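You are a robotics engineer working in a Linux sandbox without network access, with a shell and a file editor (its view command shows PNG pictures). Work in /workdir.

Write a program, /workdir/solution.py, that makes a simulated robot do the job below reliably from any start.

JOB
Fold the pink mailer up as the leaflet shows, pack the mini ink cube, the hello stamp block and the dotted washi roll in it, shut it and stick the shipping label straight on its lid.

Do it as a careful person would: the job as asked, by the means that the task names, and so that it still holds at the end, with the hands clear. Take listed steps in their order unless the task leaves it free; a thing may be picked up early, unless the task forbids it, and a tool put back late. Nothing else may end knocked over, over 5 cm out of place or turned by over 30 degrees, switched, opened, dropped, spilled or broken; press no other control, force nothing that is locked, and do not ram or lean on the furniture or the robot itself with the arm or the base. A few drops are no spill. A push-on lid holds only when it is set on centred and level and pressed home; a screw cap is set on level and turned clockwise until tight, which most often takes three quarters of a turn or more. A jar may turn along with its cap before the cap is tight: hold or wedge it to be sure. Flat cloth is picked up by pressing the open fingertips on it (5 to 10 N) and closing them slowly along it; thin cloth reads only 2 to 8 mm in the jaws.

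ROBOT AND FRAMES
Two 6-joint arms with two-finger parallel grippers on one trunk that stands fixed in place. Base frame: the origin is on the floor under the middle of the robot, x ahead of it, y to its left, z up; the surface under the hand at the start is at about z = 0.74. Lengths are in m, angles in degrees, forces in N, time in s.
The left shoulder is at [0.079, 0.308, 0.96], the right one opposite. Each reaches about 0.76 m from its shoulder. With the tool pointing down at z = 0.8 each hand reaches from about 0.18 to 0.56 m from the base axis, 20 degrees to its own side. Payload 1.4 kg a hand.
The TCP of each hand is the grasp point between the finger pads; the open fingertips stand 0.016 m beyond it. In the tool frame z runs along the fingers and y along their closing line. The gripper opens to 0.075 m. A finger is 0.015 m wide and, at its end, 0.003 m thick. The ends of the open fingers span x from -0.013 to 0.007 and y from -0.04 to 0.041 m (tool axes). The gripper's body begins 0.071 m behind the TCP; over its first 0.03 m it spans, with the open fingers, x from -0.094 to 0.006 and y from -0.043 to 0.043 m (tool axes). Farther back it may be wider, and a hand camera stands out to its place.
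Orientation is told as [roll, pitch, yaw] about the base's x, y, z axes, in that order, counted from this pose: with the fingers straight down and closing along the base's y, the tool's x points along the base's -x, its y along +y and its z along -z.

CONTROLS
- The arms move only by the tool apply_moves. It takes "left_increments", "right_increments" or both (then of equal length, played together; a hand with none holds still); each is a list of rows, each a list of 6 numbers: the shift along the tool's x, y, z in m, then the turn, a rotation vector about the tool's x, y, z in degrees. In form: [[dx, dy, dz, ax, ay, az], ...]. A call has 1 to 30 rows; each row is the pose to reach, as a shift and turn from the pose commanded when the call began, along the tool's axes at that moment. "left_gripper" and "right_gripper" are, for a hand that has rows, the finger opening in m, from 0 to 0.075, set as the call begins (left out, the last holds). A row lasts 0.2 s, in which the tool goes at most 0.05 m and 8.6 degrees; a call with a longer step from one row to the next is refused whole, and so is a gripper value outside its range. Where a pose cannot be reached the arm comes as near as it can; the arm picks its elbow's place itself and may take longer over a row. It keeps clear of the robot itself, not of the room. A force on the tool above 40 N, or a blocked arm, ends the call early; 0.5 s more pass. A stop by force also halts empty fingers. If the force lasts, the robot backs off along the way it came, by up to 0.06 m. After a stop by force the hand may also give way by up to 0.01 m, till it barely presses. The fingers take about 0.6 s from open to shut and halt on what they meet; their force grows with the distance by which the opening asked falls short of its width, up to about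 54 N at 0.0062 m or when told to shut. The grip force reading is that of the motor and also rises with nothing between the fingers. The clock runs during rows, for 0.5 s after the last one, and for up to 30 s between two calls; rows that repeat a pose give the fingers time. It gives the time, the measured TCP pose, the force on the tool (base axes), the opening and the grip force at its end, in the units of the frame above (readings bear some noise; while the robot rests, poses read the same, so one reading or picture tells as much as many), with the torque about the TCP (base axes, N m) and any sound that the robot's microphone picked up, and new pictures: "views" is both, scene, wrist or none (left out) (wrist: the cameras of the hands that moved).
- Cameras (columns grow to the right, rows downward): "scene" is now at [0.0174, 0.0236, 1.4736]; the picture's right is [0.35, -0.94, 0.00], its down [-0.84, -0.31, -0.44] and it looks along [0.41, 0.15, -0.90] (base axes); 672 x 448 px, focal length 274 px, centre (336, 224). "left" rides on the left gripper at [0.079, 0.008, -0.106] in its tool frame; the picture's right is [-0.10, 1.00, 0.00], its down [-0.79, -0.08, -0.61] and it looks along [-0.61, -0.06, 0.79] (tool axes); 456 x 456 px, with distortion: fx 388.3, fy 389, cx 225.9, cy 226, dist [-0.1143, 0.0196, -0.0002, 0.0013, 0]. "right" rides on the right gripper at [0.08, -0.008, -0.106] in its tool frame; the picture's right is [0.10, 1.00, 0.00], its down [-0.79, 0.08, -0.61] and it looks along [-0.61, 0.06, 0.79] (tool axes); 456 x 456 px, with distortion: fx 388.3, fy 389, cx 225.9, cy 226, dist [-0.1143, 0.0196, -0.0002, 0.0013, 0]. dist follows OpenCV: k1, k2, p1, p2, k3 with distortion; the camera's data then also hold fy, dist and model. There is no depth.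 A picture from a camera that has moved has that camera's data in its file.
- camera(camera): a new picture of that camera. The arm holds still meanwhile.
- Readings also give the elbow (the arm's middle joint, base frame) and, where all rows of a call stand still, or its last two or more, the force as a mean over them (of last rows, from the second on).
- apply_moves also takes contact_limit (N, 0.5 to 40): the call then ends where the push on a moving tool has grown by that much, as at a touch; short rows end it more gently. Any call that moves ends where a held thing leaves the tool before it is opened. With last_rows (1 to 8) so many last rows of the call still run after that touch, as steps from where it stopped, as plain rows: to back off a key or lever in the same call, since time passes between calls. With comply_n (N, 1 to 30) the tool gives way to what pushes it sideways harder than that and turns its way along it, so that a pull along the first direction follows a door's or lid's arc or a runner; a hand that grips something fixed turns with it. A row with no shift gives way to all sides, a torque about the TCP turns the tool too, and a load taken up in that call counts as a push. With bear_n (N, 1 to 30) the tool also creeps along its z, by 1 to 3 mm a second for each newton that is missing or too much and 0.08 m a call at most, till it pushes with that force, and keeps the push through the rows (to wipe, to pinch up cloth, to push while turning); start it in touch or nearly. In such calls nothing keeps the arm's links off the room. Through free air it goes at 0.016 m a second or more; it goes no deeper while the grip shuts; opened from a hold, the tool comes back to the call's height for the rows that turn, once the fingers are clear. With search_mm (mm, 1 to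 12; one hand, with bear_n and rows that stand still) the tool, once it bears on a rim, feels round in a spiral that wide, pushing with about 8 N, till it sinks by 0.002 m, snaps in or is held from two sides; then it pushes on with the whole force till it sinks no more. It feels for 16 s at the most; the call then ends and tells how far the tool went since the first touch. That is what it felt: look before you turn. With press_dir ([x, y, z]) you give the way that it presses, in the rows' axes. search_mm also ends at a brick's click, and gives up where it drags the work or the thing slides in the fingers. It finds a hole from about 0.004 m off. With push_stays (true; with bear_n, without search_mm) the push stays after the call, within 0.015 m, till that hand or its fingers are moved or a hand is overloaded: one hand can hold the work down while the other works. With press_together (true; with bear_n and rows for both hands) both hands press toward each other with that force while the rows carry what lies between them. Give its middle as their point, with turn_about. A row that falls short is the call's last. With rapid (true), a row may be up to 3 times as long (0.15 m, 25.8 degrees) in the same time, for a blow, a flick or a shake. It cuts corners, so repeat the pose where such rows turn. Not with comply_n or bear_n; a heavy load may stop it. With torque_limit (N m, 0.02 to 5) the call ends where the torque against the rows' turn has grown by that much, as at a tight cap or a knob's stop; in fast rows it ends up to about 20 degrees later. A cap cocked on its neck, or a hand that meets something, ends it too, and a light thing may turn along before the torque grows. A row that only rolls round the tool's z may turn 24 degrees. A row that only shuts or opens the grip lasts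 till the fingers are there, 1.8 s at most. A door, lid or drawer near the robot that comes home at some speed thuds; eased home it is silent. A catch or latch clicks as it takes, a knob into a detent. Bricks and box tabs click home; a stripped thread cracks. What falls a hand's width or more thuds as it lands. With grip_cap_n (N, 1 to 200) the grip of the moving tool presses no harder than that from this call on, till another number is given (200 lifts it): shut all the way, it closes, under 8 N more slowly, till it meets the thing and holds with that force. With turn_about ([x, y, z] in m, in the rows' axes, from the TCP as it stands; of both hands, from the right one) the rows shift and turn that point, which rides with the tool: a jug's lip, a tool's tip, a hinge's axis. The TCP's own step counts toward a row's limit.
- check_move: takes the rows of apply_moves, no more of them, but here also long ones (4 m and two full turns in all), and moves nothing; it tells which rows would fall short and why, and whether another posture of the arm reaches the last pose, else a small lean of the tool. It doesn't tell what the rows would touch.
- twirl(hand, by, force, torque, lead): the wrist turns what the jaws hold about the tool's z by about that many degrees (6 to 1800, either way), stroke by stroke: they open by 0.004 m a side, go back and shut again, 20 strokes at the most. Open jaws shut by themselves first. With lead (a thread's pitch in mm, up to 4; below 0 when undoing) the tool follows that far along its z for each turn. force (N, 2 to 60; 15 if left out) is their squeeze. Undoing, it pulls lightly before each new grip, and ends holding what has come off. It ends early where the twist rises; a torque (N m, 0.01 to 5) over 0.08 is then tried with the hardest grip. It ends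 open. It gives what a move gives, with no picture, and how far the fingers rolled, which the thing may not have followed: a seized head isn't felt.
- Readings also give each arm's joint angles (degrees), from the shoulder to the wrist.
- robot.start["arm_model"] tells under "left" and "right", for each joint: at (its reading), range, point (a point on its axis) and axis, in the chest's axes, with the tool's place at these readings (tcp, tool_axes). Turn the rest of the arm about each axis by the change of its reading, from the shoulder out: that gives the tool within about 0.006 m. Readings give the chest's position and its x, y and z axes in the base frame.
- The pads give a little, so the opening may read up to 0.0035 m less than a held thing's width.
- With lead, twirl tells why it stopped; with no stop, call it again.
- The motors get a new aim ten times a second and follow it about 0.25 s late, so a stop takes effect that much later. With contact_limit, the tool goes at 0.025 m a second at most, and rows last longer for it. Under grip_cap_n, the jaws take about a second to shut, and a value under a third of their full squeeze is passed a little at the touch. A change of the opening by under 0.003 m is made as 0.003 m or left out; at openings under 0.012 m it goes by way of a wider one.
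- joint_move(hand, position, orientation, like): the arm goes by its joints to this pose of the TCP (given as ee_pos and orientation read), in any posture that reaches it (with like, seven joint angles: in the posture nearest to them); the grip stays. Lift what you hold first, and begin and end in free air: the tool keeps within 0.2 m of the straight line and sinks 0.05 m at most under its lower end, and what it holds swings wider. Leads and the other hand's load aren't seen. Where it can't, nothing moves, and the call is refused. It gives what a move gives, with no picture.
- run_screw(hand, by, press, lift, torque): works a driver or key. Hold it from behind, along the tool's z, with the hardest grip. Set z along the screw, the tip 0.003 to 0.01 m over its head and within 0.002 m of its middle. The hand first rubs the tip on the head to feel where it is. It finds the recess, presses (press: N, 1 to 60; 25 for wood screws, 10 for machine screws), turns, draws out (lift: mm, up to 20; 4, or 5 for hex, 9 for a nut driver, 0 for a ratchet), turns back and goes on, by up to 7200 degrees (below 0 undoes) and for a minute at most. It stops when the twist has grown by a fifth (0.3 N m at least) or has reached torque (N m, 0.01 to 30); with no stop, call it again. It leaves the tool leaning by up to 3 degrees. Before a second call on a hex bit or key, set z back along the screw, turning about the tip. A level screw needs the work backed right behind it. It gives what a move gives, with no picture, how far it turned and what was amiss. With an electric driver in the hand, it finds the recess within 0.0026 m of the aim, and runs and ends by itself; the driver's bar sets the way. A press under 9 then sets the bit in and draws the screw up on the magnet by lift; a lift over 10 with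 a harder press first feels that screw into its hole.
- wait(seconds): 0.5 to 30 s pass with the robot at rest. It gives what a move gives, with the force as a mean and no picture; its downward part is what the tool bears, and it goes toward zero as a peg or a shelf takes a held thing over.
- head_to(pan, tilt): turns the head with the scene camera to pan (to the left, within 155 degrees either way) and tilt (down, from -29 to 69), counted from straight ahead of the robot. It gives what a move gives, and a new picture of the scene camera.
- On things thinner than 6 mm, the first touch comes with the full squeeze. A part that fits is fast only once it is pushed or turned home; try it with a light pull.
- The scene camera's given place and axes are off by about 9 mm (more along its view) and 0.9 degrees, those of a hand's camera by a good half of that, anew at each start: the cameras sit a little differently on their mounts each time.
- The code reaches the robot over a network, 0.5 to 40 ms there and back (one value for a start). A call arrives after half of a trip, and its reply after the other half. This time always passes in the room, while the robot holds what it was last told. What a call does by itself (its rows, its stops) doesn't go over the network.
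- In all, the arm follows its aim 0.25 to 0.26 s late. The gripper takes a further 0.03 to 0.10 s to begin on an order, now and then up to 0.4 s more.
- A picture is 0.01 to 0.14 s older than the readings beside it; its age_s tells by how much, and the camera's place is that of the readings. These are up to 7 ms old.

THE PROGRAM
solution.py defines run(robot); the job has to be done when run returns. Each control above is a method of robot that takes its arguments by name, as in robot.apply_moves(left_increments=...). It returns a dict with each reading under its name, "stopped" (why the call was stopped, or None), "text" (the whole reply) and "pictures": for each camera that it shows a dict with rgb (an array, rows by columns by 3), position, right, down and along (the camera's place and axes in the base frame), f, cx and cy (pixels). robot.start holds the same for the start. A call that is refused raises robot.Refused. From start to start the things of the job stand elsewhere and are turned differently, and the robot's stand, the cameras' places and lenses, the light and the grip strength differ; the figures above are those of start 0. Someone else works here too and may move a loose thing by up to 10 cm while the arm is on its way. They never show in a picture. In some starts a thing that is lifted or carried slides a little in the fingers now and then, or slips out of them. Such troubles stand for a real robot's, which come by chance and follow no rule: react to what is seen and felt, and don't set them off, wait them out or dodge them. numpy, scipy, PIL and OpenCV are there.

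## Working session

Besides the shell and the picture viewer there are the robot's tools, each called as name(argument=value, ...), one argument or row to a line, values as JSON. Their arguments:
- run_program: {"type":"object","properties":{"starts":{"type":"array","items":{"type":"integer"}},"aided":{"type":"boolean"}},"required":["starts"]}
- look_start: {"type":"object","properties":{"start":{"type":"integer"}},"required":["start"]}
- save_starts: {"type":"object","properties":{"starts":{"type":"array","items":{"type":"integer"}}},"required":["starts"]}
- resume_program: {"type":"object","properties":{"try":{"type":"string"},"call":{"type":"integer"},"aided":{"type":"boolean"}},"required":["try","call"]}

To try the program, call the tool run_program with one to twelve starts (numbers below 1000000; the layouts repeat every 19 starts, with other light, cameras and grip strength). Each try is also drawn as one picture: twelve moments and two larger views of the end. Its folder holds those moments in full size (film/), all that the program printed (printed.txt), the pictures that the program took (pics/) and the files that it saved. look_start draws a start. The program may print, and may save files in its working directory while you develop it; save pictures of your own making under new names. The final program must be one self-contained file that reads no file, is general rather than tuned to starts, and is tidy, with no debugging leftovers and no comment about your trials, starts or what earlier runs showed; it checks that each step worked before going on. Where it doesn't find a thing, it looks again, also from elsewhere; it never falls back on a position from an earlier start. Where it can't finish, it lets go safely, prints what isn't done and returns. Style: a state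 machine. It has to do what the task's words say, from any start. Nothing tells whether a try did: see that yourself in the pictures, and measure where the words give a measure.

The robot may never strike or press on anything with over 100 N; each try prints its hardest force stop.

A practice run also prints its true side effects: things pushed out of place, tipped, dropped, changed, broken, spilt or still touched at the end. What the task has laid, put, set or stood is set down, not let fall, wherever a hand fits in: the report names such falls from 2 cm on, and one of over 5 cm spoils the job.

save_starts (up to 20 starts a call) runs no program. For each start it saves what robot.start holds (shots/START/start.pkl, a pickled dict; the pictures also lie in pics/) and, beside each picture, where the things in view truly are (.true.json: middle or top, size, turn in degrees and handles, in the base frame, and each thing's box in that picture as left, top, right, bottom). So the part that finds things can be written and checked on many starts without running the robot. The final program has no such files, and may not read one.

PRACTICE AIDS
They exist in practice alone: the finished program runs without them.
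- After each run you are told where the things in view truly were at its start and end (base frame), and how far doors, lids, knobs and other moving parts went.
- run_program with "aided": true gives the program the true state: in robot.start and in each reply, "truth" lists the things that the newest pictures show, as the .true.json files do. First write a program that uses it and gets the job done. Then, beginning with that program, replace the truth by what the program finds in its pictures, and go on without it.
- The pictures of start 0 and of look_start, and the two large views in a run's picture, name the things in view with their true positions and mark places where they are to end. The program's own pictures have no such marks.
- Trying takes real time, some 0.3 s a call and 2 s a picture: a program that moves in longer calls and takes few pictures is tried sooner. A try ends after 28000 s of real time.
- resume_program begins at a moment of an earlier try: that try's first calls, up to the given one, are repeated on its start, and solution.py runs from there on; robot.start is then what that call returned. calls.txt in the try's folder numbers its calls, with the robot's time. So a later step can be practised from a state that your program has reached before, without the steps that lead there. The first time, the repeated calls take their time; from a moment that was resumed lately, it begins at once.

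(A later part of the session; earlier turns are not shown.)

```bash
             and all(norm(spot - thing.pose[:3, 3]) > item.radius + thing.radius + 22 for thing in others)]
    spots.sort(key=lambda spot: norm(spot - item.pose[:3, 3]) + 2 * max(0, 400 - spot[0]))
    points = {hand: room.obstacles(hand, item) for hand in HANDS}
    picks = {hand: list(grasps(room, hand, item, item.pose, (10, -15, 35), points[hand])) for hand in HANDS}
    for packable in (True, False):
        for spot, yaw in itertools.product(spots[:120:3], (0, -45, 45, 90)[:1 + item.symmetry // 45]):
            pose = lying(*spot[:2], yaw)
            hand = "left" if place(inverse(box), spot)[1] > 0 else "right"
            if picks[hand] and (not packable or next(grasps(room, hand, item, pose, [item.lean], points[hand]), None)):
                for side, lean in grasps(room, hand, item, pose, (10, -15, 35), points[hand]):
                    for pick in picks[hand]:
                        if pick[1] == lean:
                            return hand, pick, pose @ lying(0, 0, side - pick[0])
    raise Trouble(f"there is no way to put the {item.name} aside")


def pick(room, hand, item, grasp):
    """Takes hold of an item, after looking once more where it is."""
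    body = room.body
    planned = item.pose @ item.grasp(*grasp)
    room.travel(hand, shifted(planned, 36 * EZ), OPEN)
    require(room.sees(item, body.view(hand)), f"the {item.name} is not where it was")
    pose = min((item.pose @ item.grasp(side, grasp[1]) for side in range(0, 360, item.symmetry)),
               key=lambda pose: apart(pose, planned)[1])
    if item.symmetry < 90:
        pose[:3, :3] = planned[:3, :3]
    require((np.array(apart(pose, planned)) < (14, 12)).all(), f"the {item.name} has been moved")
    body.move(hand, shifted(pose, 22 * EZ), gap=gap_for(item))
    body.move(hand, pose, speed=40)
    body.settle(hand)
    body.grip(hand, 0, grip_cap_n=GRIP_ON_ITEMS)
    room.load = hand, item
    carry(room, shifted(pose, 8 * EZ))


def carry(room, *poses, speed=70.0):
    hand, item = room.load
    for pose in poses:
        room.body.move(hand, pose, speed=speed)
        require(abs(room.body.gap(hand) - 2 * item.half[1]) < 6, f"the {item.name} is not in the fingers")


def put_down(room, rise):
    """Lowers the held item the last 4 mm, until it stands, and leaves it."""
    (hand, item), body = room.load, room.body
    body.settle(hand)
    pose = shifted(body.goal(hand), -4 * EZ)
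    body.move(hand, pose, speed=20, push=-1.5 * EZ)
    body.move(hand, pose)
    body.grip(hand, 2 * item.half[1] + 7)
    room.load = None
    body.move(hand, shifted(pose, 22 * EZ), speed=40)
    body.move(hand, shifted(pose, rise))
    body.arms[hand].in_step = False


def put_aside(room, item, box):
    hand, grasp, pose = parking(room, item, box)
    pick(room, hand, item, grasp)
    start, end = room.body.goal(hand), pose @ item.grasp(*grasp)
    line = np.linspace(item.pose[:3, 3], pose[:3, 3], 20)
    crowded = any(norm(line - thing.pose[:3, 3]).min() < 85 for thing in room.items if thing is not item)
    rise = 25 if crowded else 9
    carry(room, shifted(start, (rise - 8) * EZ), shifted(end, rise * EZ), shifted(end, 4 * EZ))
    put_down(room, 40 * EZ)
    item.pose = pose
    require(room.sees(item, room.body.view(hand)), f"the {item.name} is not where it was put")


# ---------------------------------------------------------------------------------------------
# The label. It is pinched by the end that overhangs its feeder and then stands out flat from the fingers.

LABEL_FREE = 58.0
LABEL_PLACE = vec(0, -20, 56)  # its middle on the shut lid


def label_grip(point, camera_side, heading, pitch=50, gap=0):
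    """Fingers pointing ahead and down, one above the other, the camera to the left (1) or right (-1)."""
    z, x = vec(*polar(heading), 0), camera_side * vec(*polar(heading + 90), 0)
    return frame(point, turn(pitch * EY) @ np.array([x, cross(z, x), z]).T) @ frame((0, -camera_side * gap / 2, 0))


def laying(style, slope, up=0, back=0, gap=0):
    """The hand's pose when the label's far end is on the lid and the rest slopes up to the fingers."""
    return label_grip(LABEL_PLACE + (38 - LABEL_FREE * cos(slope) - back, 0, LABEL_FREE * sin(slope) + up), *style, gap=gap)


# ---------------------------------------------------------------------------------------------
# The state machine. Each state does one step, checks it and names the next state.

class Job:
    TRIES = 4

    def __init__(self, robot):
        self.robot, self.tracker = robot, Tracker()
        self.body = Body(robot, self.tracker)
        self.room = Room(self.body)
        self.hands = {name: Hand(name, self.room) for name in HANDS}
        self.worker, self.helper = self.hands.values()
        self.state, self.failures = "survey", 0
        self.label_style = None

    def swap_roles(self):
        self.worker, self.helper = self.helper, self.worker

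    def angle(self, crease):
        return self.tracker.angles[crease]

    def measure(self, **bent):
        """Looks at the creases just worked; those that exist twice are meant on the worker's side."""
        names = [name.replace("_", " ") for name in bent]
        self.room.look(bent={name if name in CREASES else f"{self.worker.name} {name}": angle
                             for name, angle in zip(names, bent.values())})

    def park(self):
        for name, hand in self.hands.items():
            hand.let_go()
            self.room.travel(name, PARKED[name], OPEN)

    # -- getting ready

    def survey(self):
        room, tracker = self.room, self.tracker
        self.body.swing(PARKED)
        self.body.note(self.robot.head_to(pan=(0, -25, 25)[self.failures % 3], tilt=64))
        view = self.body.view("scene")
        room.mat = find_mat(view, tracker.evidence(view, "green"))
        require(room.mat is not None, "the mat is not in sight")
        room.furnish()
        tracker.find_box(view, plan_of(room.mat), 240, 180)
        tracker.loosen(30, 3)
        tracker.update([view])
        require(tracker.agreement()[0] > 0.6, "the mailer is not in sight")
        for thing in (room.label, *room.items):
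            if not room.sees(thing, view):
                room.search(thing)
            room.furnish()
        return "calibrate"

    def calibrate(self):
        """Learns the arms' and the cameras' errors by looking at the blank's corners from many sides."""
        room, tracker = self.room, self.tracker
        corners = [(x, s * y, 0) for x, y in ((-100, 85), (-54, 120), (54, 120), (104, 90), (200, 72)) for s in (1, -1)]
        self.park()
        for hand in HANDS:
            handy = vec(330, tracker.box[1, 3] + 100 * SIDE[hand], 0)
            targets = sorted(place(tracker.box, corners), key=lambda corner: norm(corner - handy))[:3]
            views = []
            for count, bearing in enumerate(((180, -15, 180, 260), (100, 0, 0, 225), (60, 25, 130, 215), (150, 25, 110, 225),
                                             (200, 30, 90, 215), (235, 5, 90, 205), (170, -5, 180, 195), (90, 22, 90, 235))):
                sights = (room.vantage(hand, targets[(count + k) % 3], *bearing) for k in range(3))
                views += itertools.islice(filter(None, sights), 1)
            require(len(views) >= 4, f"the {hand} camera cannot get near the mailer")
            tips = find_fingertips(views)
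            require(tips is not None, f"the {hand} camera does not show its fingertips")
            tracker.fit_fingertips(views[0], tips)
            tracker.update(views, (60, 40, 25, 12, 7, 4, 3))
            require(tracker.agreement()[0] > 0.7, f"the {hand} camera's pictures do not agree")
            room.travel(hand, PARKED[hand], OPEN)
        view = room.look([])[0]
        room.mat = find_mat(view, tracker.evidence(view, "green"))
        for thing in (room.label, *room.items):
            room.sees(thing, view)
        room.furnish()
        return "make_room"

    def make_room(self):
        room = self.room
        box = work_place(room, {})
        for item in sorted(room.items, key=lambda item: -norm(item.pose[:3, 3] - box[:3, 3])):
            if in_the_way(item, item.pose[:3, 3], box):
                room.search(item)
                put_aside(room, item, box)
                return "make_room"
        if box[1, 3] < -75:
            self.worker, self.helper = self.hands["right"], self.hands["left"]
        return "square_up"

    def square_up(self):
        for _ in range(4):
            goal = work_place(self.room, self.tracker.angles)
            if max(apart(goal, self.tracker.box)) < 1:
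                return "raise_lid" if self.angle("back") < 22 else "stand_ear"
            self.park()
            drag(self.room, goal)
            self.room.look([])
        raise Trouble("the mailer does not come to lie square")

    # -- folding the tray

    def raise_lid(self):
        hold_floor(self.helper)
        if self.angle("back") < 10:
            pry_lid(self.worker, (5.5, 6.5, 5, 7.5)[self.failures])
            self.measure(back=17)
            require(self.angle("back") >= 10, "the lid did not come off the mat")
        swing_lid(self.worker, 78)
        self.measure(back=33)
        require(self.angle("back") >= 22, "the back wall does not stay up")
        return "square_up"

    def stand_ear(self):
        hold_floor(self.helper)
        if self.worker.angle("front ear") < 12:
            pry_front_ear(self.worker, (4.5, 6, 5, 7)[self.failures])
            self.measure(front_ear=30)
            require(self.worker.angle("front ear") >= 12, "the front ear did not come off the mat")
        else:
            self.worker.approach(at_flat_ear(30, 62))
        stand_front_ear(self.worker)
        self.measure(front_ear=88)
        require(self.worker.angle("front ear") > 68, "the front ear does not stand")
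        return "lift_front"

    def lift_front(self):
        hold_floor(self.helper)
        lift_front_wall(self.worker)
        self.measure(front=38)
        require(self.angle("front") > 24, "the front wall does not stay up")
        return "stand_back"

    def stand_back(self):
        self.worker.stand_by()
        hold_side_flap(self.helper)
        bend_back_wall_over(self.worker, 146 + 3 * self.failures, 8 + 2 * self.failures)
        self.measure(back=88)
        require(self.angle("back") > 84 - 2 * self.failures, "the back wall does not stand")
        return "first_back_ear"

    def first_back_ear(self):
        hold_side_flap(self.helper)
        tuck_back_ear(self.worker)
        self.measure(back=85, back_ear=92)
        require(self.worker.angle("back ear") > 78, "a back ear does not stay in")
        if self.angle("back") < 85:
            swing_lid(self.worker, 97)
            self.measure(back=88)
        return "stand_front"

    def stand_front(self):
        hold_side_flap(self.worker)
        raise_front_wall(self.helper)
        self.measure(front=90)
        require(self.angle("front") > 80, "the front wall is not upright")
        return "side_wall"

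    def side_wall(self):
        hand = self.worker
        hold_front_wall(self.helper, 38)
        curl_side_flap(hand, (5, 6, 4.5, 7)[self.failures])
        self.measure(top=25)
        require(hand.angle("top") > 10, "the side flap did not come off the mat")
        raise_side_wall(hand)
        roll_side_wall(hand)
        for crease in ("top", "inner"):
            self.tracker.expect(f"{hand.name} {crease}", 90, 3)
        self.measure(outer=90)
        require(hand.angle("outer") > 83, "the side wall did not lock")
        if self.helper.angle("outer") > 83:
            return "pack"
        return "change_sides"

    def change_sides(self):
        self.helper.stand_by()
        self.swap_roles()
        return "other_ears"

    def other_ears(self):
        hold_front_wall(self.helper, 38)
        if self.worker.angle("back ear") < 78:
            tuck_back_ear(self.worker)
            self.measure(back_ear=92)
        if self.worker.angle("front ear") < 78:
            tuck_front_ear(self.worker)
            self.measure(front_ear=92)
        require(min(self.worker.angle("back ear"), self.worker.angle("front ear")) >= 78, "an ear does not stay in")
        return "side_wall"

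    # -- packing

    def pack(self):
        room = self.room
        self.park()
        view = room.look([])[0]
        for item in room.items:
            if not room.sees(item, view) and not is_packed(item, self.tracker.box):
                room.search(item)
        loose = [item for item in room.items if not is_packed(item, self.tracker.box)]
        if not loose:
            return "wing"
        item = loose[0]
        plan = packing_grasp(room, item, item.pose)
        if not plan:
            put_aside(room, item, self.tracker.box)
            plan = packing_grasp(room, item, item.pose)
            require(plan, f"the {item.name} cannot be taken so that it fits past the lid")
        hand, grasp = plan
        pick(room, hand, item, grasp)
        carry(room, shifted(self.body.goal(hand), 20 * EZ), *way_into_box(room, hand, item, grasp)[:2])
        room.look([hand])
        carry(room, *way_into_box(room, hand, item, grasp)[2:], speed=50)
        put_down(room, self.tracker.box[:3, :3] @ (-8, 0, 75))
        item.pose = self.tracker.box @ item.berth
        return "pack"

    # -- shutting

    def wing(self):
        self.worker.stand_by()
        hold_front_wall(self.helper, 42)
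        fold_wing(self.worker)
        self.measure(wing=91)
        require(self.worker.angle("wing") > 78, "a wing does not stay folded")
        if self.helper.angle("wing") > 70:
            return "tuck_flap"
        self.swap_roles()
        return "wing"

    def tuck_flap(self):
        hold_front_wall(self.helper, 42)
        fold_tuck_flap(self.worker)
        self.measure(flap=45)
        require(self.angle("flap") > 30, "the tuck flap does not stay folded")
        return "shut"

    def shut(self):
        hold_wall_top(self.helper)
        steer_lid(self.worker)
        self.tracker.expect("flap", 90, 2)
        self.measure(lid=90)
        require(self.angle("lid") > 86, "the lid does not stay shut")
        return "take_label"

    # -- labelling

    def take_label(self):
        room, body, label = self.room, self.body, self.room.label
        name = "left" if label.pose[1, 3] > self.tracker.box[1, 3] else "right"
        self.worker, self.helper = self.hands[name], self.hands[OTHER[name]]
        self.worker.let_go()
        self.helper.stand_by()
        points = room.obstacles(name, label)

        def pose(x, up, style):
            return label.pose @ label_grip((x, 0, label.height + up), *style)

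        styles = [(side * SIDE[name], heading * side * SIDE[name]) for heading in (10, 0, 20, -10, 30, -20) for side in (1, -1)]
        style = next((style for style in styles if room.allows(
            name, [pose(-40, 30, style), pose(-32, 4, style), pose(-10, 80, style),
                   self.tracker.box @ laying(style, 53, 25), self.tracker.box @ laying(style, 10, 4, 20)], 10, points, 6)), None)
        require(style, "the label is out of reach")
        self.label_style = style
        room.travel(name, pose(-45, 35, style), 30)
        require(room.sees(label, body.view(name)), "the label is not on its feeder")
        body.move(name, pose(-40, 20, style), pose(-32, 0, style))
        body.settle(name)
        body.move(name, pose(-19, -1, style), pose(-19, 6, style), speed=20)
        body.move(name, pose(-21, 3, style), gap=16)
        body.move(name, pose(-23, 2, style), gap=0, grip_cap_n=15)
        body.grip(name, 0)
        body.move(name, *(pose(x, up, style) for x, up in ((-20, 15), (-10, 35), (-5, 55), (-10, 80))), speed=30)
        return "lay_label"

    def lay_label(self):
        body, name, style = self.body, self.worker.name, self.label_style
        body.move(name, self.tracker.box @ laying(style, 53, 50), self.tracker.box @ laying(style, 53, 14), speed=80)
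        body.settle(name)
        self.room.look()
        box = self.tracker.box
        body.move(name, box @ laying(style, 53, 4), speed=30)
        body.settle(name)
        body.move(name, *(box @ laying(style, slope) for slope in (48, 35, 20, 10)), speed=30)
        body.move(name, box @ laying(style, 10, gap=10), gap=10)
        body.move(name, box @ laying(style, 10, 0, 22, 10), box @ laying(style, 10, 30, 40, 10), speed=30)
        body.arms[name].in_step = False
        return "press_label"

    def press_label(self):
        hand = self.worker

        def pose(x, y, up):
            return stance((LABEL_PLACE + (x, y, up)) * (1, SIDE[hand.name], 1), 90)

        hand.approach(pose(31, 0, 25))
        for x, y in itertools.product(np.linspace(32, -32, 6), (0, 17, -17)):
            hand.stroke([pose(x, y, 6), pose(x, y, 0), pose(x, y, 0), pose(x, y, 0), pose(x, y, 0), pose(x, y, 6)],
                        np.outer((0, -1, -7, -7, 0, 0), EZ))
        hand.by(0, 0, 40)
        self.room.look()
        return "finish"

    def finish(self):
        self.park()
        print("The mailer is folded, packed, shut and labelled.")

    # -- when a step fails

    def recover(self):
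        pass

    def step(self):
        try:
            self.state, self.failures = getattr(self, self.state)(), 0
        except Trouble as trouble:
            print(f"{self.state}: {trouble}")
            self.failures += 1
            if self.failures == self.TRIES:
                self.state = None
            self.recover()


def run(robot):
    job = Job(robot)
    while job.state:
        job.step()
E
python - <<'E'
p='/workdir/dev/harness.py'; s=open(p).read()
a=s.index('def plain'); b=s.index('class Spy')
keep=s[a:b]
a=s.index('def checkpoint'); s=s[:a]+'''def dump_job(job):
    r=job.room
    return dict(tr=plain(job.tracker),arms=plain(job.body.arms),sounds=job.body.sounds,mat=r.mat,poses=[t.pose for t in(r.label,*r.items)],holds={n:h.holds for n,h in job.hands.items()},worker=job.worker.name,
        load=r.load and (r.load[0],r.items.index(r.load[1])),rest={k:v for k,v in job.__dict__.items() if isinstance(v,(str,int,float,tuple,list,set,np.ndarray,type(None)))})
def load_job(job,d):
    r=job.room; job.tracker.__dict__.update(unplain(d['tr']).__dict__); job.body.arms=unplain(d['arms']); job.body.sounds=d['sounds']; r.mat=d['mat']
    for t,p in zip((r.label,*r.items),d['poses']): t.pose=p
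    for n,h in job.hands.items(): h.holds=d['holds'][n]
    job.worker,job.helper=job.hands[d['worker']],job.hands[OTHER[d['worker']]]; r.load=d['load'] and (d['load'][0],r.items[d['load'][1]]); job.__dict__.update(d['rest'])
    if r.mat is not None: r.furnish()
def checkpoint(job,name):
    n=G['spy'].n; pickle.dump((n,dump_job(job)),open(f'c{n:04d}.pkl','wb')); log(f'== {n} {name} t={G["spy"].t}')
def restore(robot):
    if RESUME is None: G['spy']=Spy(robot); G['job']=Job(G['spy']); return G['job']
    n,d=pickle.loads(zlib.decompress(base64.b85decode(RESUME))); G['spy']=Spy(robot,n)
    if 'left_ee_pos' not in robot.start: G['spy'].start=G['spy'].wait(seconds=.5)
    G['job']=job=Job(G['spy']); load_job(job,d); return job
def where(skip=('go','move','follow','swing','by','stroke','play','send','spy_send','where','step','run','main','grip','st','spy_update','<genexpr>','<lambda>')):
    f=sys._getframe(); out=[]
    while f:
        if f.f_globals is globals() and f.f_code.co_name not in skip: out.append(f.f_code.co_name)
        f=f.f_back
    return '/'.join(out[:2][::-1])
LAST={}
def st(job,tag='',hands=HANDS,every=False):
    b=job.body; B=inverse(job.tracker.box); T,A=truth_now(); m=T.get('pink mailer')
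    now={abbr(c):f'{A[c]:.0f}' for c in CREASES if c in A}; now['']=tb(m)
    for k,n in THINGS.items():
        if n in T: now[k]='%.0f,%.0f,%.0f,%.0f'%(*to_world(T[n]['centre']),wrap(T[n]['yaw']))+(f' t{T[n]["tilt"]}' if T[n]['tilt'] else '')
    ch={k:v for k,v in now.items() if v and (every or LAST.get(k,'0')!=v) and v!='-0'}; LAST.update(now)
    log(re.sub(r'(?<=[\\[ ]) +|\\.(?=[ \\]])','',f'[{G["spy"].n}] {tag} '+' '.join(f"{h[0]}{(B@b.pose(h))[:3,3].round()} e{B[:3,:3]@(b.pose(h)-b.goal(h))[:3,3]} F{(B[:3,:3]@b.force(h)).round()} g{b.gap(h):.1f}" for h in hands)),' '.join(f'{k}:{v}' for k,v in ch.items()))
THINGS={'teal':'mini ink cube','tan':'hello stamp block','purple':'dotted washi roll','white':'shipping label'}
_send=Body.send
def spy_send(self,commands,*a,**k):
    hands=list(commands)
    try: return _send(self,commands,*a,**k)
    finally:
        if 'spy' in G: st(G['job'],where(),hands)
Body.send=spy_send
_find=Thing.find
def spy_find(self,view,*a,**k):
    ok=_find(self,view,*a,**k)
    if 'spy' in G:
        n=G['spy'].n; t=truth_now()[0].get(THINGS[self.tint]); pickle.dump(dict(view=plain(view),a=a,thing=self.tint),open(f'f{n:04d}{self.tint}.pkl','wb'))
        log(f'[{n}] find {self.tint} {view.name[0]}',plan_of(self.pose) if ok else 'NOT FOUND',t and (to_world(t['centre']),t['yaw'],t['tilt']))
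    return ok
Thing.find=spy_find
def ang(n): return truth_now()[1].get(n,np.nan)
def tb(m): return '' if not m else 'T%.0f,%.0f,%.0f'%(m['centre'][0]*1e3,m['centre'][1]*1e3,wrap(m['yaw']+90))+(' z%.0f t%s'%(m['centre'][2]*1e3-750,m['tilt']) if m['tilt'] or m['centre'][2]>.7505 else '')
def main(robot):
    job=restore(robot); bad=0
    while job.state and job.state not in UNTIL and bad<MAXFAIL:
        checkpoint(job,f'{job.state} {job.worker.name} f{job.failures}'); job.step(); bad+=job.failures>0
    checkpoint(job,f'END {job.state}'); job.body.view('scene'); st(job,'end',[],True)
_print=print
def print(*a,**k):
    if 'spy' in G and not k: log('!!',*a)
    _print(*a,**k)
def run(robot):
    try: main(robot)
    except Exception as e: log('!!',traceback.format_exc()[-700:])
'''
open(p,'w').write(s)
open('/workdir/dev/build.py','w').write('''#!/usr/bin/env python3
"""build.py final | lib | dev [until=a,b] [fail=N] [from=RUN:CALL] [exp=FILE]"""
import sys,glob,base64,zlib
src=''.join(open(f).read() for f in sorted(glob.glob('/workdir/src/*.py'))); o=dict(a.split('=') for a in sys.argv[2:])
if sys.argv[1]!='final':
    src+=open('/workdir/dev/harness.py').read()
    open('/workdir/dev/lib.py','w').write(src)
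    if sys.argv[1]=='lib': sys.exit()
    ck=None
    if 'from' in o:
        r,c=o['from'].split(':'); ck=base64.b85encode(zlib.compress(open(glob.glob(f'/workdir/runs/{int(r):03d}_*/c{int(c):04d}.pkl')[0],'rb').read()))
    src+='\\nRESUME=%r\\nUNTIL=%r\\nMAXFAIL=%s\\n'%(ck,o.get('until','').split(','),o.get('fail',99))+(open(o['exp']).read() if 'exp' in o else '')
compile(src,'solution.py','exec'); open('/workdir/solution.py','w').write(src.rstrip()+'\\n')
''')
p='/workdir/src/55_hand.py'; s=open(p).read()
s=s.replace('''        self.mat = None
''','''        self.mat = None
        self.load = None  # the hand that holds an item, and the item
''')
open(p,'w').write(s)
E
dev/build.py lib && sed -n '/^def padpose/,/^def back_pry/p' dev/strokes.py | head -5; dev/py -c "
from lib import *
p=(214,67,0); az=90;g=60;lean=25;tilt=6;cam=90
s=about(vec(*p),tilt*vec(-sin(az),cos(az),0))@stance(p,az+cam,(lean,az+cam)); k=-np.sign(s[:3,1]@vec(cos(az),sin(az),0)); A=s@frame((-6*(lean>0),k*g/2,0))
print(apart(A,stance(p,180,(25,180),(6,90),at=(6,30,0))))"
```

```text
def padpose(p,az,g,lean,tilt,cam=90):
    s=about(vec(*p),tilt*vec(-sin(az),cos(az),0))@stance(p,az+cam,lean,az+cam)
    k=-np.sign(s[:3,1]@vec(cos(az),sin(az),0))
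    return s@frame((-6*(lean>0),k*g/2,0))
def back_pry(h):
(np.float64(0.0), np.float64(0.0))
```

```bash
cd /workdir && dev/build.py dev fail=1 && cat > dev/lg <<'E'
#!/bin/bash
# lg [RUN] [FROM TO] : log lines of calls FROM..TO;  without a range: states and troubles
d=$( [ -n "$1" ] && ls -d /workdir/runs/$(printf %03d $((10#$1)))_* || /workdir/dev/last )
if [ -z "$2" ]; then grep -E '^(==|!!)|Error' $d/log.txt | sed -E 's/^== //; s/ (left|right) f0//; s/ t=([0-9]+)[.0-9]*//' | tr '\n' ';' | cut -c1-1500; echo; tail -1 $d/log.txt | cut -c1-330
else awk -v a=$2 -v b=${3:-99999} '{ if (match($0,/^\[[0-9]+\]/)) n=substr($0,2,RLENGTH-2)+0; if (n>=a && n<=b) print }' $d/log.txt | grep -E "${G:-.}" | cut -c1-${W:-200}; fi
E
```

```text
(no output)
```

run_program(
  starts=[1],
  aided=true,
)

```text
start 1: the program ran to its end; ended at 140 s after 89 calls; force stops 0; side effects: km box is still touched; picture: runs/066_start1/film.png
truly, at the start (base frame, m): pink mailer middle [0.352, 0.001, 0.75], turned -89.0 degrees; mini ink cube middle [0.571, 0.204, 0.758], turned 100.0 degrees; pink mailer inside top [0.356, 0.001, 0.752], turned -89.0 degrees; hello stamp block middle [0.514, 0.273, 0.758], turned 81.0 degrees; dotted washi roll middle [0.395, 0.386, 0.757], turned 137.0 degrees; shipping label middle [0.446, -0.313, 0.824], turned -89.0 degrees; pink mailer right front ear middle [0.277, -0.102, 0.75], turned to -0.0 degrees (shut 90.0, open 0.0); pink mailer front wall middle [0.274, 0.0, 0.75], turned to 0.0 degrees (shut 90.0, open 0.0); pink mailer right outer wall middle [0.353, -0.109, 0.75], turned to 0.0 degrees (shut 90.0, open 0.0); pink mailer right wall top middle [0.354, -0.139, 0.75], turned to -0.0 degrees (shut 90.0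, open 0.0); pink mailer right inner wall middle [0.354, -0.168, 0.75], turned to -0.0 degrees (shut 90.0, open 0.0); pink mailer right back ear middle [0.43, -0.1, 0.75], turned to 0.0 degrees (shut 90.0, open 0.0); pink mailer left front ear middle [0.274, 0.102, 0.75], turned to -0.0 degrees (shut 90.0, open 0.0); pink mailer back wall middle [0.43, 0.002, 0.75], turned to -0.0 degrees (shut 90.0, open 0.0); green project mat middle [0.427, 0.002, 0.744], turned -89.0 degrees; pink mailer left inner wall middle [0.35, 0.17, 0.75], turned to -0.0 degrees (shut 90.0, open 0.0)
truly, at the end (base frame, m): pink mailer middle [0.353, 0.001, 0.75], turned -90.0 degrees; mini ink cube middle [0.595, 0.262, 0.758], turned 91.0 degrees; pink mailer inside top [0.357, 0.001, 0.752], turned -90.0 degrees; hello stamp block middle [0.514, 0.273, 0.758], turned 81.0 degrees; dotted washi roll middle [0.395, 0.386, 0.757], turned 137.0 degrees; shipping label middle [0.446, -0.313, 0.824], turned -89.0 degrees; pink mailer right outer wall middle [0.353, -0.109, 0.75], turned to 0.0 degrees (shut 90.0, open 0.0); pink mailer left lid wing middle [0.499, 0.092, 0.791], turned to 10.3 degrees (shut 90.0, open 0.0); pink mailer right wall top middle [0.353, -0.139, 0.751], turned to -0.0 degrees (shut 90.0, open 0.0); pink mailer right back ear middle [0.428, -0.101, 0.76], turned to 0.0 degrees (shut 90.0, open 0.0); pink mailer right front ear middle [0.276, -0.102, 0.751], turned to 0.0 degrees (shut 90.0, open 0.0); pink mailer back wall middle [0.429, 0.001, 0.76], turned to 21.0 degrees (shut 90.0, open 0.0); pink mailer front wall middle [0.275, 0.0, 0.75], turned to 0.0 degrees (shut 90.0, open 0.0); green project mat middle [0.427, 0.002, 0.744], turned -89.0 degrees;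 pink mailer left back ear middle [0.427, 0.103, 0.76], turned to 0.0 degrees (shut 90.0, open 0.0); pink mailer right inner wall middle [0.353, -0.168, 0.751], turned to -0.0 degrees (shut 90.0, open 0.0)
truly, parts that move: pink mailer right front ear turns from 90 (shut) to 0 (open) degrees: -0 at the start, -0 to -0 on the way, 0 at the end; pink mailer front wall turns from 90 (shut) to 0 (open) degrees: 0 at the start, 0 to 0 on the way, 0 at the end; pink mailer right outer wall turns from 90 (shut) to 0 (open) degrees: 0 at the start, 0 to 0 on the way, 0 at the end; pink mailer right wall top turns from 90 (shut) to 0 (open) degrees: -0 at the start, -0 to -0 on the way, -0 at the end; pink mailer right inner wall turns from 90 (shut) to 0 (open) degrees: -0 at the start, -0 to -0 on the way, -0 at the end; pink mailer right back ear turns from 90 (shut) to 0 (open) degrees: 0 at the start, 0 to 0 on the way, 0 at the end; pink mailer left front ear turns from 90 (shut) to 0 (open) degrees: -0 at the start, -0 to -0 on the way, -0 at the end; pink mailer back wall turns from 90 (shut) to 0 (open) degrees: -0 at the start, -0 to 60 on the way, 21 at the end
raise_lid: the mailer does not look as expected
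```

```bash
cd /workdir; dev/lg
```

```text
0 survey;5 calibrate;36 make_room;54 make_room;54 square_up;54 raise_lid;!! raise_lid: the mailer does not look as expected;88 END raise_lid;

[89] end  front:0 back:21 lbe:0 lw:10 ro:0 rfe:0 rbe:0 :T353,1,0 teal:595,262,9,91 tan:514,273,9,81 purple:395,386,8,137 white:446,-313,75,-89
```

```bash
cd /workdir && G='look|find' dev/lg 66 0 54;  dev/lg 66 40 90; dev/py dev/mont.py 3 1 runs/066*/o0088*.jpg
```

```text
[5] look s box [350.4   1.8  -0.4] T352,1,1 agr 0.93/389 
[5] find white s [ 438.5 -312.1   -0.2] (array([ 446., -313.,   75.]), -89.0, 0)
[5] find purple s [400.7 383.7 -12. ] (array([395., 386.,   8.]), 137.0, 0)
[5] find teal s [571.4 199.2   9. ] (array([571., 204.,   9.]), 100.0, 0)
[5] find tan s [515.7 268.   79.8] (array([514., 273.,   9.]), 81.0, 0)
[21] look llllll box [355.7   0.8   0.3] T352,1,1 agr 0.76/670 
[34] look rrrrrr box [352.5   1.3   0.2] T352,1,1 agr 0.77/487 
[36] look s box [352.3   1.3   0.2] T352,1,1 agr 0.93/389 
[36] find white s [ 444.1 -312.     0. ] (array([ 446., -313.,   75.]), -89.0, 0)
[36] find purple s [398.3 383.4 -11.4] (array([395., 386.,   8.]), 137.0, 0)
[36] find teal s [571.5 201.2   9.6] (array([571., 204.,   9.]), 100.0, 0)
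[36] find tan s [514.9 269.2  80.4] (array([514., 273.,   9.]), 81.0, 0)
[37] find teal s [571.7 201.2   9.6] (array([571., 204.,   9.]), 100.0, 0)
[39] find teal l [572.7 203.2   9.6] (array([571., 204.,   9.]), 100.0, 0)
[54] find teal l [597.7 260.4   0. ] (array([595., 262.,   9.]), 91.0, 0)
[40] put_aside/pick l[223 201 29] e[-0.6 -0.5 0.6] F[0 -0 -0] g59.8 
[41] put_aside/pick l[224 201 7] e[-0.5 -0.2 0.5] F[0 -0 -0] g59.8 
[42] pick/settle l[224 202 7] e[0.4 0.3 0.2] F[-0 -0 0] g59.8 
[43] put_aside/pick l[224 204 4] e[-0.5 2.1 -2.1] F[-0 -0 1] g41.6 teal:571,206,9,100
[44] pick/carry l[221 205 7] e[-3.1 3 -7.3] F[-1 -0 2] g41.6 teal:568,207,11,100 t1
[45] put_aside/carry l[222 204 26] e[-2.2 2.4 -5.8] F[-1 -0 2] g41.6 teal:569,207,30,100 t1
[46] put_aside/carry l[248 259 30] e[-2.4 0.1 -1.3] F[0 -0 -0] g41.6 teal:595,263,35,91 t1
[47] put_aside/carry l[249 260 11] e[-1 1 0.7] F[1 -0 -1] g41.6 teal:596,263,16,90
[48] put_down/settle l[250 259 10] e[-0.2 -0.2 -0.4] F[-0 -0 0] g41.6 teal:597,263,15,90
[49] put_aside/put_down l[248 259 5] e[-2.5 0.3 -1.8] F[0 -0 -1] g41.6 teal:595,263,9,91
[50] put_aside/put_down l[247 259 4] e[-2.7 0.6 -2 ] F[0 -0 0] g41.6 
[51] put_aside/put_down l[248 258 4] e[-2.6 -1 -2.1] F[0 0 0] g48.6 teal:595,262,9,91
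[52] put_aside/put_down l[249 257 24] e[-1.2 -1.4 -4.7] F[-1 0 2] g48.6 
[53] put_aside/put_down l[249 258 43] e[-1 -0.8 -3.8] F[-1 -0 1] g48.6 
[54] find teal l [597.7 260.4   0. ] (array([595., 262.,   9.]), 91.0, 0)
== 54 make_room left f0 t=96.2
== 54 square_up left f0 t=96.2
== 54 raise_lid left f0 t=96.2
[55] travel/travel r[1 -43 218] e[1.2 -0.6 -1.8] F[-0 -0 1] g56.0 
[56] travel/travel r[-1 -42 24] e[-1.4 -0.3 -1.4] F[0 -1 1] g56.0 
[58] look rs box [352.2   1.4   0.4] T352,1,1 agr 0.90/419 
[59] hold_floor/press_on r[-1 -43 6] e[-1 -0.8 -2.1] F[-0 -1 1] g56.0 
[60] settle/settle r[-1 -42 8] e[-1.2 -0.1 -0.2] F[0 0 -0] g56.0 
[61] settle/settle r[-0 -42 8] e[-0.2 0.5 -0.3] F[-0 -0 0] g56.0 
[62] hold_floor/press_on r[-1 -42 6] e[-1.1 -0.2 2.9] F[1 1 -5] g56.0 back:0 rfe:0
[63] hold_floor/press_on r[-4 -43 3] e[-4.4 -0.6 0.2] F[1 1 -23] g56.0 
[65] travel/travel l[222 45 28] e[1.7 -0.7 2.1] F[0 0 -0] g59.8 
[67] look ls box [352.2   1.4   0.3] T352,1,1 agr 0.95/315 
[68] raise_lid/pry_lid l[221 45 8] e[0.6 0.2 1.5] F[0 0 -0] g59.8 
[69] raise_lid/pry_lid l[219 42 6] e[-0.8 1.6 0.1] F[0 -1 -1] g59.8 
[70] raise_lid/pry_lid l[219 36 6] e[-1.1 -2.3 0.6] F[0 -5 -1] g60.2 flap:0 lw:0 :T352,1,0
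[71] raise_lid/pry_lid l[165 35 129] e[0.7 -3 0.4] F[-1 -5 1] g60.2 back:40 lid:12
[73] raise_lid/pry_lid l[207 48 56] e[-2.9 0.1 -5.5] F[-0 0 1] g59.8 back:15 lid:0 :T353,1,0
[74] raise_lid/pry_lid l[208 59 97] e[-1.7 0.7 -4.4] F[-0 -0 1] g59.8 
[77] look lrs box [353.    1.   -0.2] T353,1,0 agr 0.63/289 back=15(15) lt=-1 li=-1
[78] travel/travel l[175 137 118] e[-1.7 1 -3.6] F[0 -1 0] g19.6 rw:0
[79] travel/travel l[176 136 19] e[-0.9 0.4 1.7] F[1 -1 -1] g0.0 
[81] look ls box [353.    1.1  -0.2] T353,1,0 agr 0.63/253 back=15(15) lt=-1 li=-1
[82] swing_lid/get_behind_lid l[176 104 11] e[-1.6 0.4 -0.2] F[0 0 -0] g0.0 
[83] raise_lid/swing_lid l[92 110 105] e[6.1 7.2 -12.7] F[-1 -0 3] g0.0 back:60 lw:26
[84] raise_lid/swing_lid l[170 113 45] e[1.2 9.1 -2.7] F[1 -2 -0] g0.0 back:20 lw:13
[85] raise_lid/swing_lid l[168 141 53] e[-0.9 1.7 -4.5] F[-0 -0 1] g0.0 back:21 lw:10
[88] look lrs box [353.1   0.8  -0.2] T353,1,0 agr 0.56/297 back=22~2(21) lt=-1 li=-1 lw=-0(10)
[88] look lrs box [353.6  -2.1  -0.4] T353,1,0 agr 0.57/304 back=24(21) lt=-1 li=-1 lw=0(10)
!! raise_lid: the mailer does not look as expected
== 88 END raise_lid t=139.0
[89] end  front:0 back:21 lbe:0 lw:10 ro:0 rfe:0 rbe:0 :T353,1,0 teal:595,262,9,91 tan:514,273,9,81 purple:395,386,8,137 white:446,-313,75,-89
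(456, 1368, 3)
```

View /workdir/tmp/m.png

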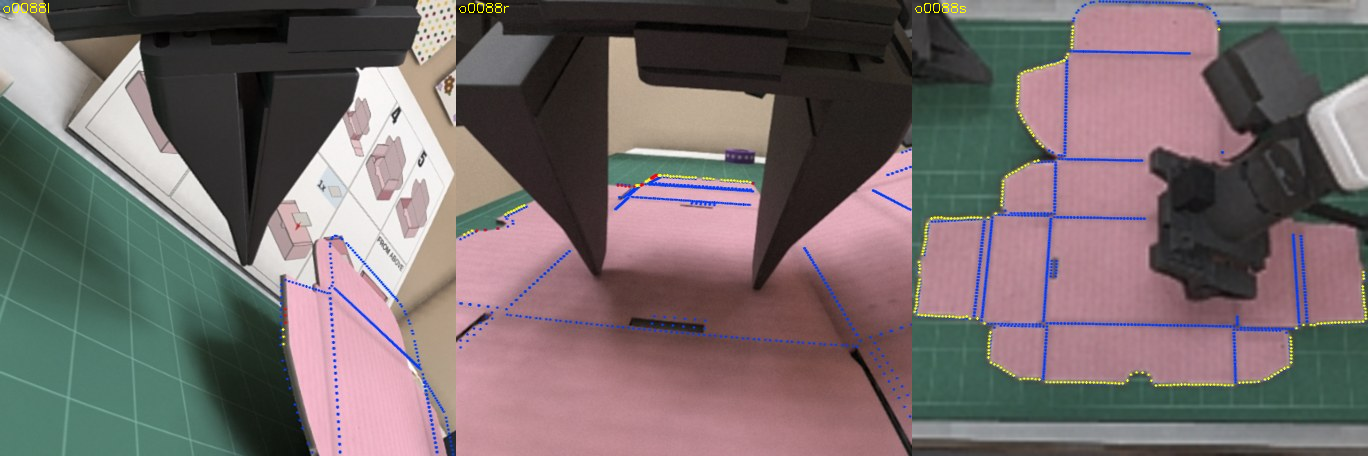

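```bash
cd /workdir && python - <<'E'
p='src/40_tracker.py'; s=open(p).read()
s=s.replace('''    def __init__(self, view, panel, local, normal, target, found):
        self.view, self.expected = view, panel
''','''    def __init__(self, view, panel, local, normal, target, found, expected):
        self.view, self.expected = view, (found | expected).sum()
''')
s=s.replace('''        return Edges(view, panel, local, normal, pixels + offset[:, None] * normal, score[rows, best] > 0.08)''','''        return Edges(view, panel, local, normal, pixels + offset[:, None] * normal, score[rows, best] > 0.08,
                     np.abs(colour[:, -1]) > 0.09)''')
a=s.index('    def agreement')
s=s[:a]+'''    def agreement(self):
        """The share of the rim in sight that the last pictures showed in its place."""
        shown = sum((np.abs(edges.miss) < (1.2 if edges.view.name == "scene" else 3)).sum() for edges in self.edges)
        return shown / max(sum(edges.expected for edges in self.edges), 20)


'''
open(p,'w').write(s)
for p in('src/55_hand.py','src/60_job.py'):
    s=open(p).read().replace('agreement()[0]','agreement()'); open(p,'w').write(s)
p='dev/harness.py'; s=open(p).read()
s=s.replace("'agr %.2f/%d'%self.agreement()","'agr %.2f '%self.agreement()+'/'.join(str(len(e.miss)) for e in self.edges)")
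s=s.replace('''        if 'spy' in G: st(G['job'],where(),hands)
''','''        if 'spy' in G:
            st(G['job'],where(),hands)
            for h in hands: a_=self.arms[h]; pickle.dump((G['spy'].n,where(),h,plain(a_),read_joints(self.reply,h),self.reply[h+'_wrist_force']),open('moves.pkl','ab'))
''')
open(p,'w').write(s)
p='src/58_strokes.py'; s=open(p).read()
s=s.replace('''def behind_lid(angle, radius=120, y=103, off=0):
    lean, depth, towards = between(angle, (20, 56, 8, 115), (55, 55, 5, 97), (85, 54, 1, 88), (125, 40, 0, 86))''','''def behind_lid(angle, radius=168, y=52, off=0):
    lean, depth, towards = between(angle, (8, 56, 9, 117), (22, 56, 9, 130), (35, 56, 8, 128), (60, 55, 5, 102),
                                   (85, 54, 1, 88), (125, 40, 0, 86))''').replace("under the raised lid's wing","under the raised tuck flap").replace("hand.go(behind_lid(135, 100, 45, 2), near_crease(135))","hand.go(near_crease(135))")
open(p,'w').write(s)
E
cat > dev/dry.py <<'E'
"""dry.py LAYOUT.. : the program on ideal arms and ideal sight; reports tight reach / clearance"""
import lib; from lib import *; from lay import LAY
lib._print=lambda *a,**k:OUT.append('!! '+' '.join(map(str,a))); OUT=[]; LOW=[]
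import builtins,os
def reply_for(qs,gaps):
    r={'stopped':None,'time':0}
    for h,q in qs.items():
        P=Chain(h,q).pose; r[h+'_ee_pos']=(place(P,-16*EZ)+749*EZ)/1000; r[h+'_orientation']=Rotation.from_matrix(P[:3,:3]@DOWN).as_euler('xyz',degrees=True)
        r[h+'_joint angles']=np.insert(q,2,0); r[h+'_finger_gap']=gaps[h]/1000
    return r
class Fake:
    Refused=KeyError
    def __init__(s): s.q={h:solve_arm(h,PARKED[h])[0] for h in HANDS}; s.g={h:75 for h in HANDS}; s.start=reply_for(s.q,s.g)
    def __getattr__(s,n): return lambda **k:reply_for(s.q,s.g)
def dry(lay,dpose=(0,0,0)):
    F=Fake(); job=Job(F); room=job.room; tr=job.tracker; L=LAY[lay]; W={}; OUT.clear()
    lab=lying(*L['shipping label']); room.mat=lying(*L['green project mat']) if 'green project mat' in L else lab@frame((-17,315,0)); room.label.pose=lab
    for t in room.items: x,y,a=L[THINGS[t.tint]]; t.pose=lying(x,y,a-90)
    room.furnish(); tr.put_box(*L['pink mailer'],1,1)
    fx=room.fixed; m=place(inverse(room.mat),fx); plate=(fx[:,0]<153)&(fx[:,2]>84)&(np.abs(fx[:,1])<426); parts={'plate':fx[plate],'leaf':fx[(m[:,0]>232)&~plate],'feeder':fx[(m[:,0]<=232)&~plate]}
    Body.view=lambda s,n:None; Body.settle=lambda *a,**k:None; Body.get_in_step=lambda *a:None; Room.sees=lambda *a:True
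    def look(s,hands=HANDS,bent=None):
        for c,a in (bent or {}).items(): tr.expect(c,a)
        return [None]*3
    Room.look=look
    def note(k,v,lim):
        key=f'{job.state}/{names()} {k}'
        if v<min(lim,W.get(key,99)): W[key]=v
    def names():
        f=sys._getframe(); o=[]
        while f:
            if f.f_globals is lib.__dict__: o.append(f.f_code.co_name)
            f=f.f_back
        o=o[::-1]; return o[2]+('>' if 'travel' in o else '')
    def play(s,paths,pushes=None,grips=None,**o):
        F.g.update(grips or {})
        for h,p in paths.items():
            ot=OTHER[h]; P=dict(parts,hh=skin(arm_lumps(ot,s.chain(ot,F.q[ot]),F.g[ot])[:-3],16)); qs=list(p)[::-2]
            if job.state not in('make_room','pack'):
                P['item']=np.vstack([t.points() for t in room.items])
                if job.state not in('square_up','take_label'):
                    for q in qs: c=place(inverse(tr.box)@s.chain(h,q).pose,hand_shape(h,round(F.g[h]))[2]); LOW.extend(c[c[:,2]<24])
            for k,pts in P.items():
                for q in qs:
                    ch=s.chain(h,q); low=place(ch.pose,hand_shape(h,round(F.g[h]))[2][16:])[:,2].min(); ch.pose[2,3]+=500; ch.points[:,2]+=500
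                    note(h[0]+'-'+k,clearance(h,ch,F.g[h],pts+500*EZ),7); note(h[0]+'-mat',low,5)
            for q in qs: note(h[0]+'-room',solve_arm(h,Chain(h,q).pose)[1],3)
            F.q[h]=s.arms[h].goal=p[-1]
        s.reply=reply_for(F.q,F.g)
    Body.play=play
    def grip(s,h,gap,**k):
        f=sys._getframe(1).f_locals; F.g[h]=gap or (2*f['item'].half[1] if 'item' in f else 2); s.reply=reply_for(F.q,F.g)
    Body.grip=grip
    job.state='make_room'; t0=time.time(); last=plan_of(tr.box); ip=[t.pose for t in room.items]
    while job.state and not job.failures and job.state not in os.environ.get('UNTIL','').split(','):
        st_=job.state; job.step()
        if norm(plan_of(tr.box)-last)>1: last=plan_of(tr.box); OUT.append(f'drag{last.round()}')
        for i,t in enumerate(room.items):
            if t.pose is not ip[i] and not is_packed(t,tr.box): ip[i]=t.pose; OUT.append(f'{t.tint}{plan_of(t.pose).round()}')
        if job.state=='stand_ear' and any(dpose): tr.put_box(*(plan_of(tr.box)+dpose),1,1)
    builtins.print(lay,re.sub(r'\. *|(?<=\[) +',' ',' '.join(OUT)).replace('!! The mailer is folded, packed, shut and labelled ','OK'),'|',', '.join(f'{k} {v:.0f}' for k,v in W.items()),'%.0fs'%(time.time()-t0),flush=True)
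    return job
if __name__=='__main__':
    for a in sys.argv[1:]: v=list(map(int,a.split(','))); dry(v[0],v[1:] or (0,0,0))
    if os.environ.get('ZONE'):
        c=np.array(LOW); builtins.print([(x,int(np.abs(c[(c[:,0]>=x)&(c[:,0]<x+30),1]).max(initial=0))) for x in range(-180,330,30)])
E
dev/build.py lib; ZONE=1 dev/py dev/dry.py 1 3 2>&1 | tail -12
```

```text
1 teal[592 305 90 ] !! take_label: the label is out of reach | other_ears/tuck_back_ear r-hh -4, side_wall/curl_side_flap r-feeder 3, side_wall/raise_side_wall r-feeder 1, wing/hold_front_wall l-item 5, wing/stand_by> l-item 5, wing/hold_front_wall r-item 4, tuck_flap/fold_tuck_flap l-room 3, shut/hold_wall_top> r-item 4 13s
3 drag[290 60 0 ] drag[302 60 0 ] !! tuck_flap: the left hand cannot reach [353 103 159 ] | raise_lid/hold_floor> r-feeder 7, raise_lid/hold_floor> r-hh 4, raise_lid/hold_floor r-hh 2, raise_lid/pry_lid> l-hh 1, stand_ear/hold_floor> r-room 2, stand_ear/hold_floor r-hh 1, stand_ear/pry_front_ear> l-plate -1, stand_ear/pry_front_ear l-plate -11, stand_ear/stand_front_ear l-plate -11, lift_front/lift_front_wall l-plate 4, stand_back/hold_side_flap> r-feeder -2, stand_back/hold_side_flap r-feeder 6, stand_front/raise_front_wall> r-feeder 6, stand_front/raise_front_wall r-plate -1, side_wall/raise_side_wall l-plate -6, side_wall/roll_side_wall l-plate -11, other_ears/hold_front_wall> l-plate 4, other_ears/tuck_back_ear r-hh 2, other_ears/tuck_back_ear r-feeder 4, other_ears/tuck_front_ear> r-plate 5, other_ears/tuck_front_ear r-plate 2, side_wall/curl_side_flap> r-feeder 3, side_wall/curl_side_flap r-feeder -9, side_wall/raise_side_wall r-feeder -9, side_wall/raise_side_wall r-plate -6, side_wall/roll_side_wall r-plate -10, pack/park> l-room 3, pack/carry l-plate -12, pack/put_down l-plate -8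, pack/park> l-plate 5, wing/hold_front_wall l-item 5, wing/fold_wing r-plate 6, wing/stand_by> l-item 5, wing/hold_front_wall r-item 4 13s
[(-180, 0), (-150, 45), (-120, 45), (-90, 138), (-60, 170), (-30, 256), (0, 219), (30, 170), (60, 133), (90, 144), (120, 0), (150, 179), (180, 189), (210, 122), (240, 0), (270, 0), (300, 0)]
```

```bash
cd /workdir && cat > tmp/a.py <<'E'
from lib import *
from lay import LAY
BX=[lying(348,0,0),lying(348,64,0),lying(348,125,0),lying(348,-50,0),lying(395,25,0),lying(340,0,5),lying(340,64,-5)]
def pose(flap,out,beta,y=46):
    bent = folded(np.eye(4), {"back": 90, "lid": -10 * min(1.0, flap / 60), "flap": flap})["flap"]
    upright = folded(np.eye(4), {"back": 90})["flap"]
    return bent @ inverse(upright) @ stance((HALF_DEPTH, y + out, 168), 90, (beta, 90), at=(6, 0, 0))
for beta in(45,55,62,70):
    print(beta,[ (lambda r:(round(r[0][1]),r[1],int(np.argmin(np.minimum(r[0][0]-JOINT_RANGE[:,0],JOINT_RANGE[:,1]-r[0][0])))))(min(((solve_arm('left',B@pose(f,o,beta)),(f,o)) for f,o in((0,55),(0,0),(45,0),(45,55),(70,0),(85,0))),key=lambda t:t[0][1])) for B in BX])
for f in(0,45,70,85): print(f,solve_arm('left',BX[2]@pose(f,0,55)))
lab=lying(*LAY[1]['shipping label'])
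for st_ in((-1,-10),(-1,0),(1,10)):
    print(st_,[round(solve_arm('right',p)[1]) for p in [lab@label_grip((x,0,75+u),*st_) for x,u in((-40,30),(-32,4),(-10,80))]+[BX[0]@laying(st_,53,25),BX[0]@laying(st_,10,4,20)]])
E
dev/py tmp/a.py
```

```text
45 [(8, (85, 0), 3), (3, (85, 0), 3), (3, (85, 0), 2), (13, (85, 0), 3), (12, (85, 0), 3), (7, (85, 0), 3), (5, (85, 0), 3)]
55 [(4, (85, 0), 3), (1, (85, 0), 3), (5, (85, 0), 3), (8, (85, 0), 3), (10, (85, 0), 3), (1, (85, 0), 3), (4, (85, 0), 3)]
62 [(2, (85, 0), 3), (1, (85, 0), 3), (-1, (45, 55), 5), (5, (85, 0), 3), (9, (85, 0), 3), (-2, (85, 0), 3), (5, (85, 0), 3)]
70 [(1, (85, 0), 3), (2, (85, 0), 3), (-24, (45, 55), 5), (3, (85, 0), 3), (9, (85, 0), 3), (-5, (85, 0), 3), (2, (45, 55), 5)]
0 (array([  1.4,  16.9, 104.5,  56.6,  35. , -87.5]), np.float64(30.454579998863295))
45 (array([  1.9,  -5. , 141.8,   3.7,  36.2, -87.5]), np.float64(30.516784843131433))
70 (array([  2.2,  -2.2, 161.2, -40.5,  36.9, -88.2]), np.float64(13.835435274230264))
85 (array([  2.4,  17.8, 169. , -82.6,  37.3, -89. ]), np.float64(5.354502122317413))
(-1, -10) [26, 25, 37, 46, 47]
(-1, 0) [23, 22, 32, 54, 51]
(1, 10) [29, 29, 41, -10, -17]
```

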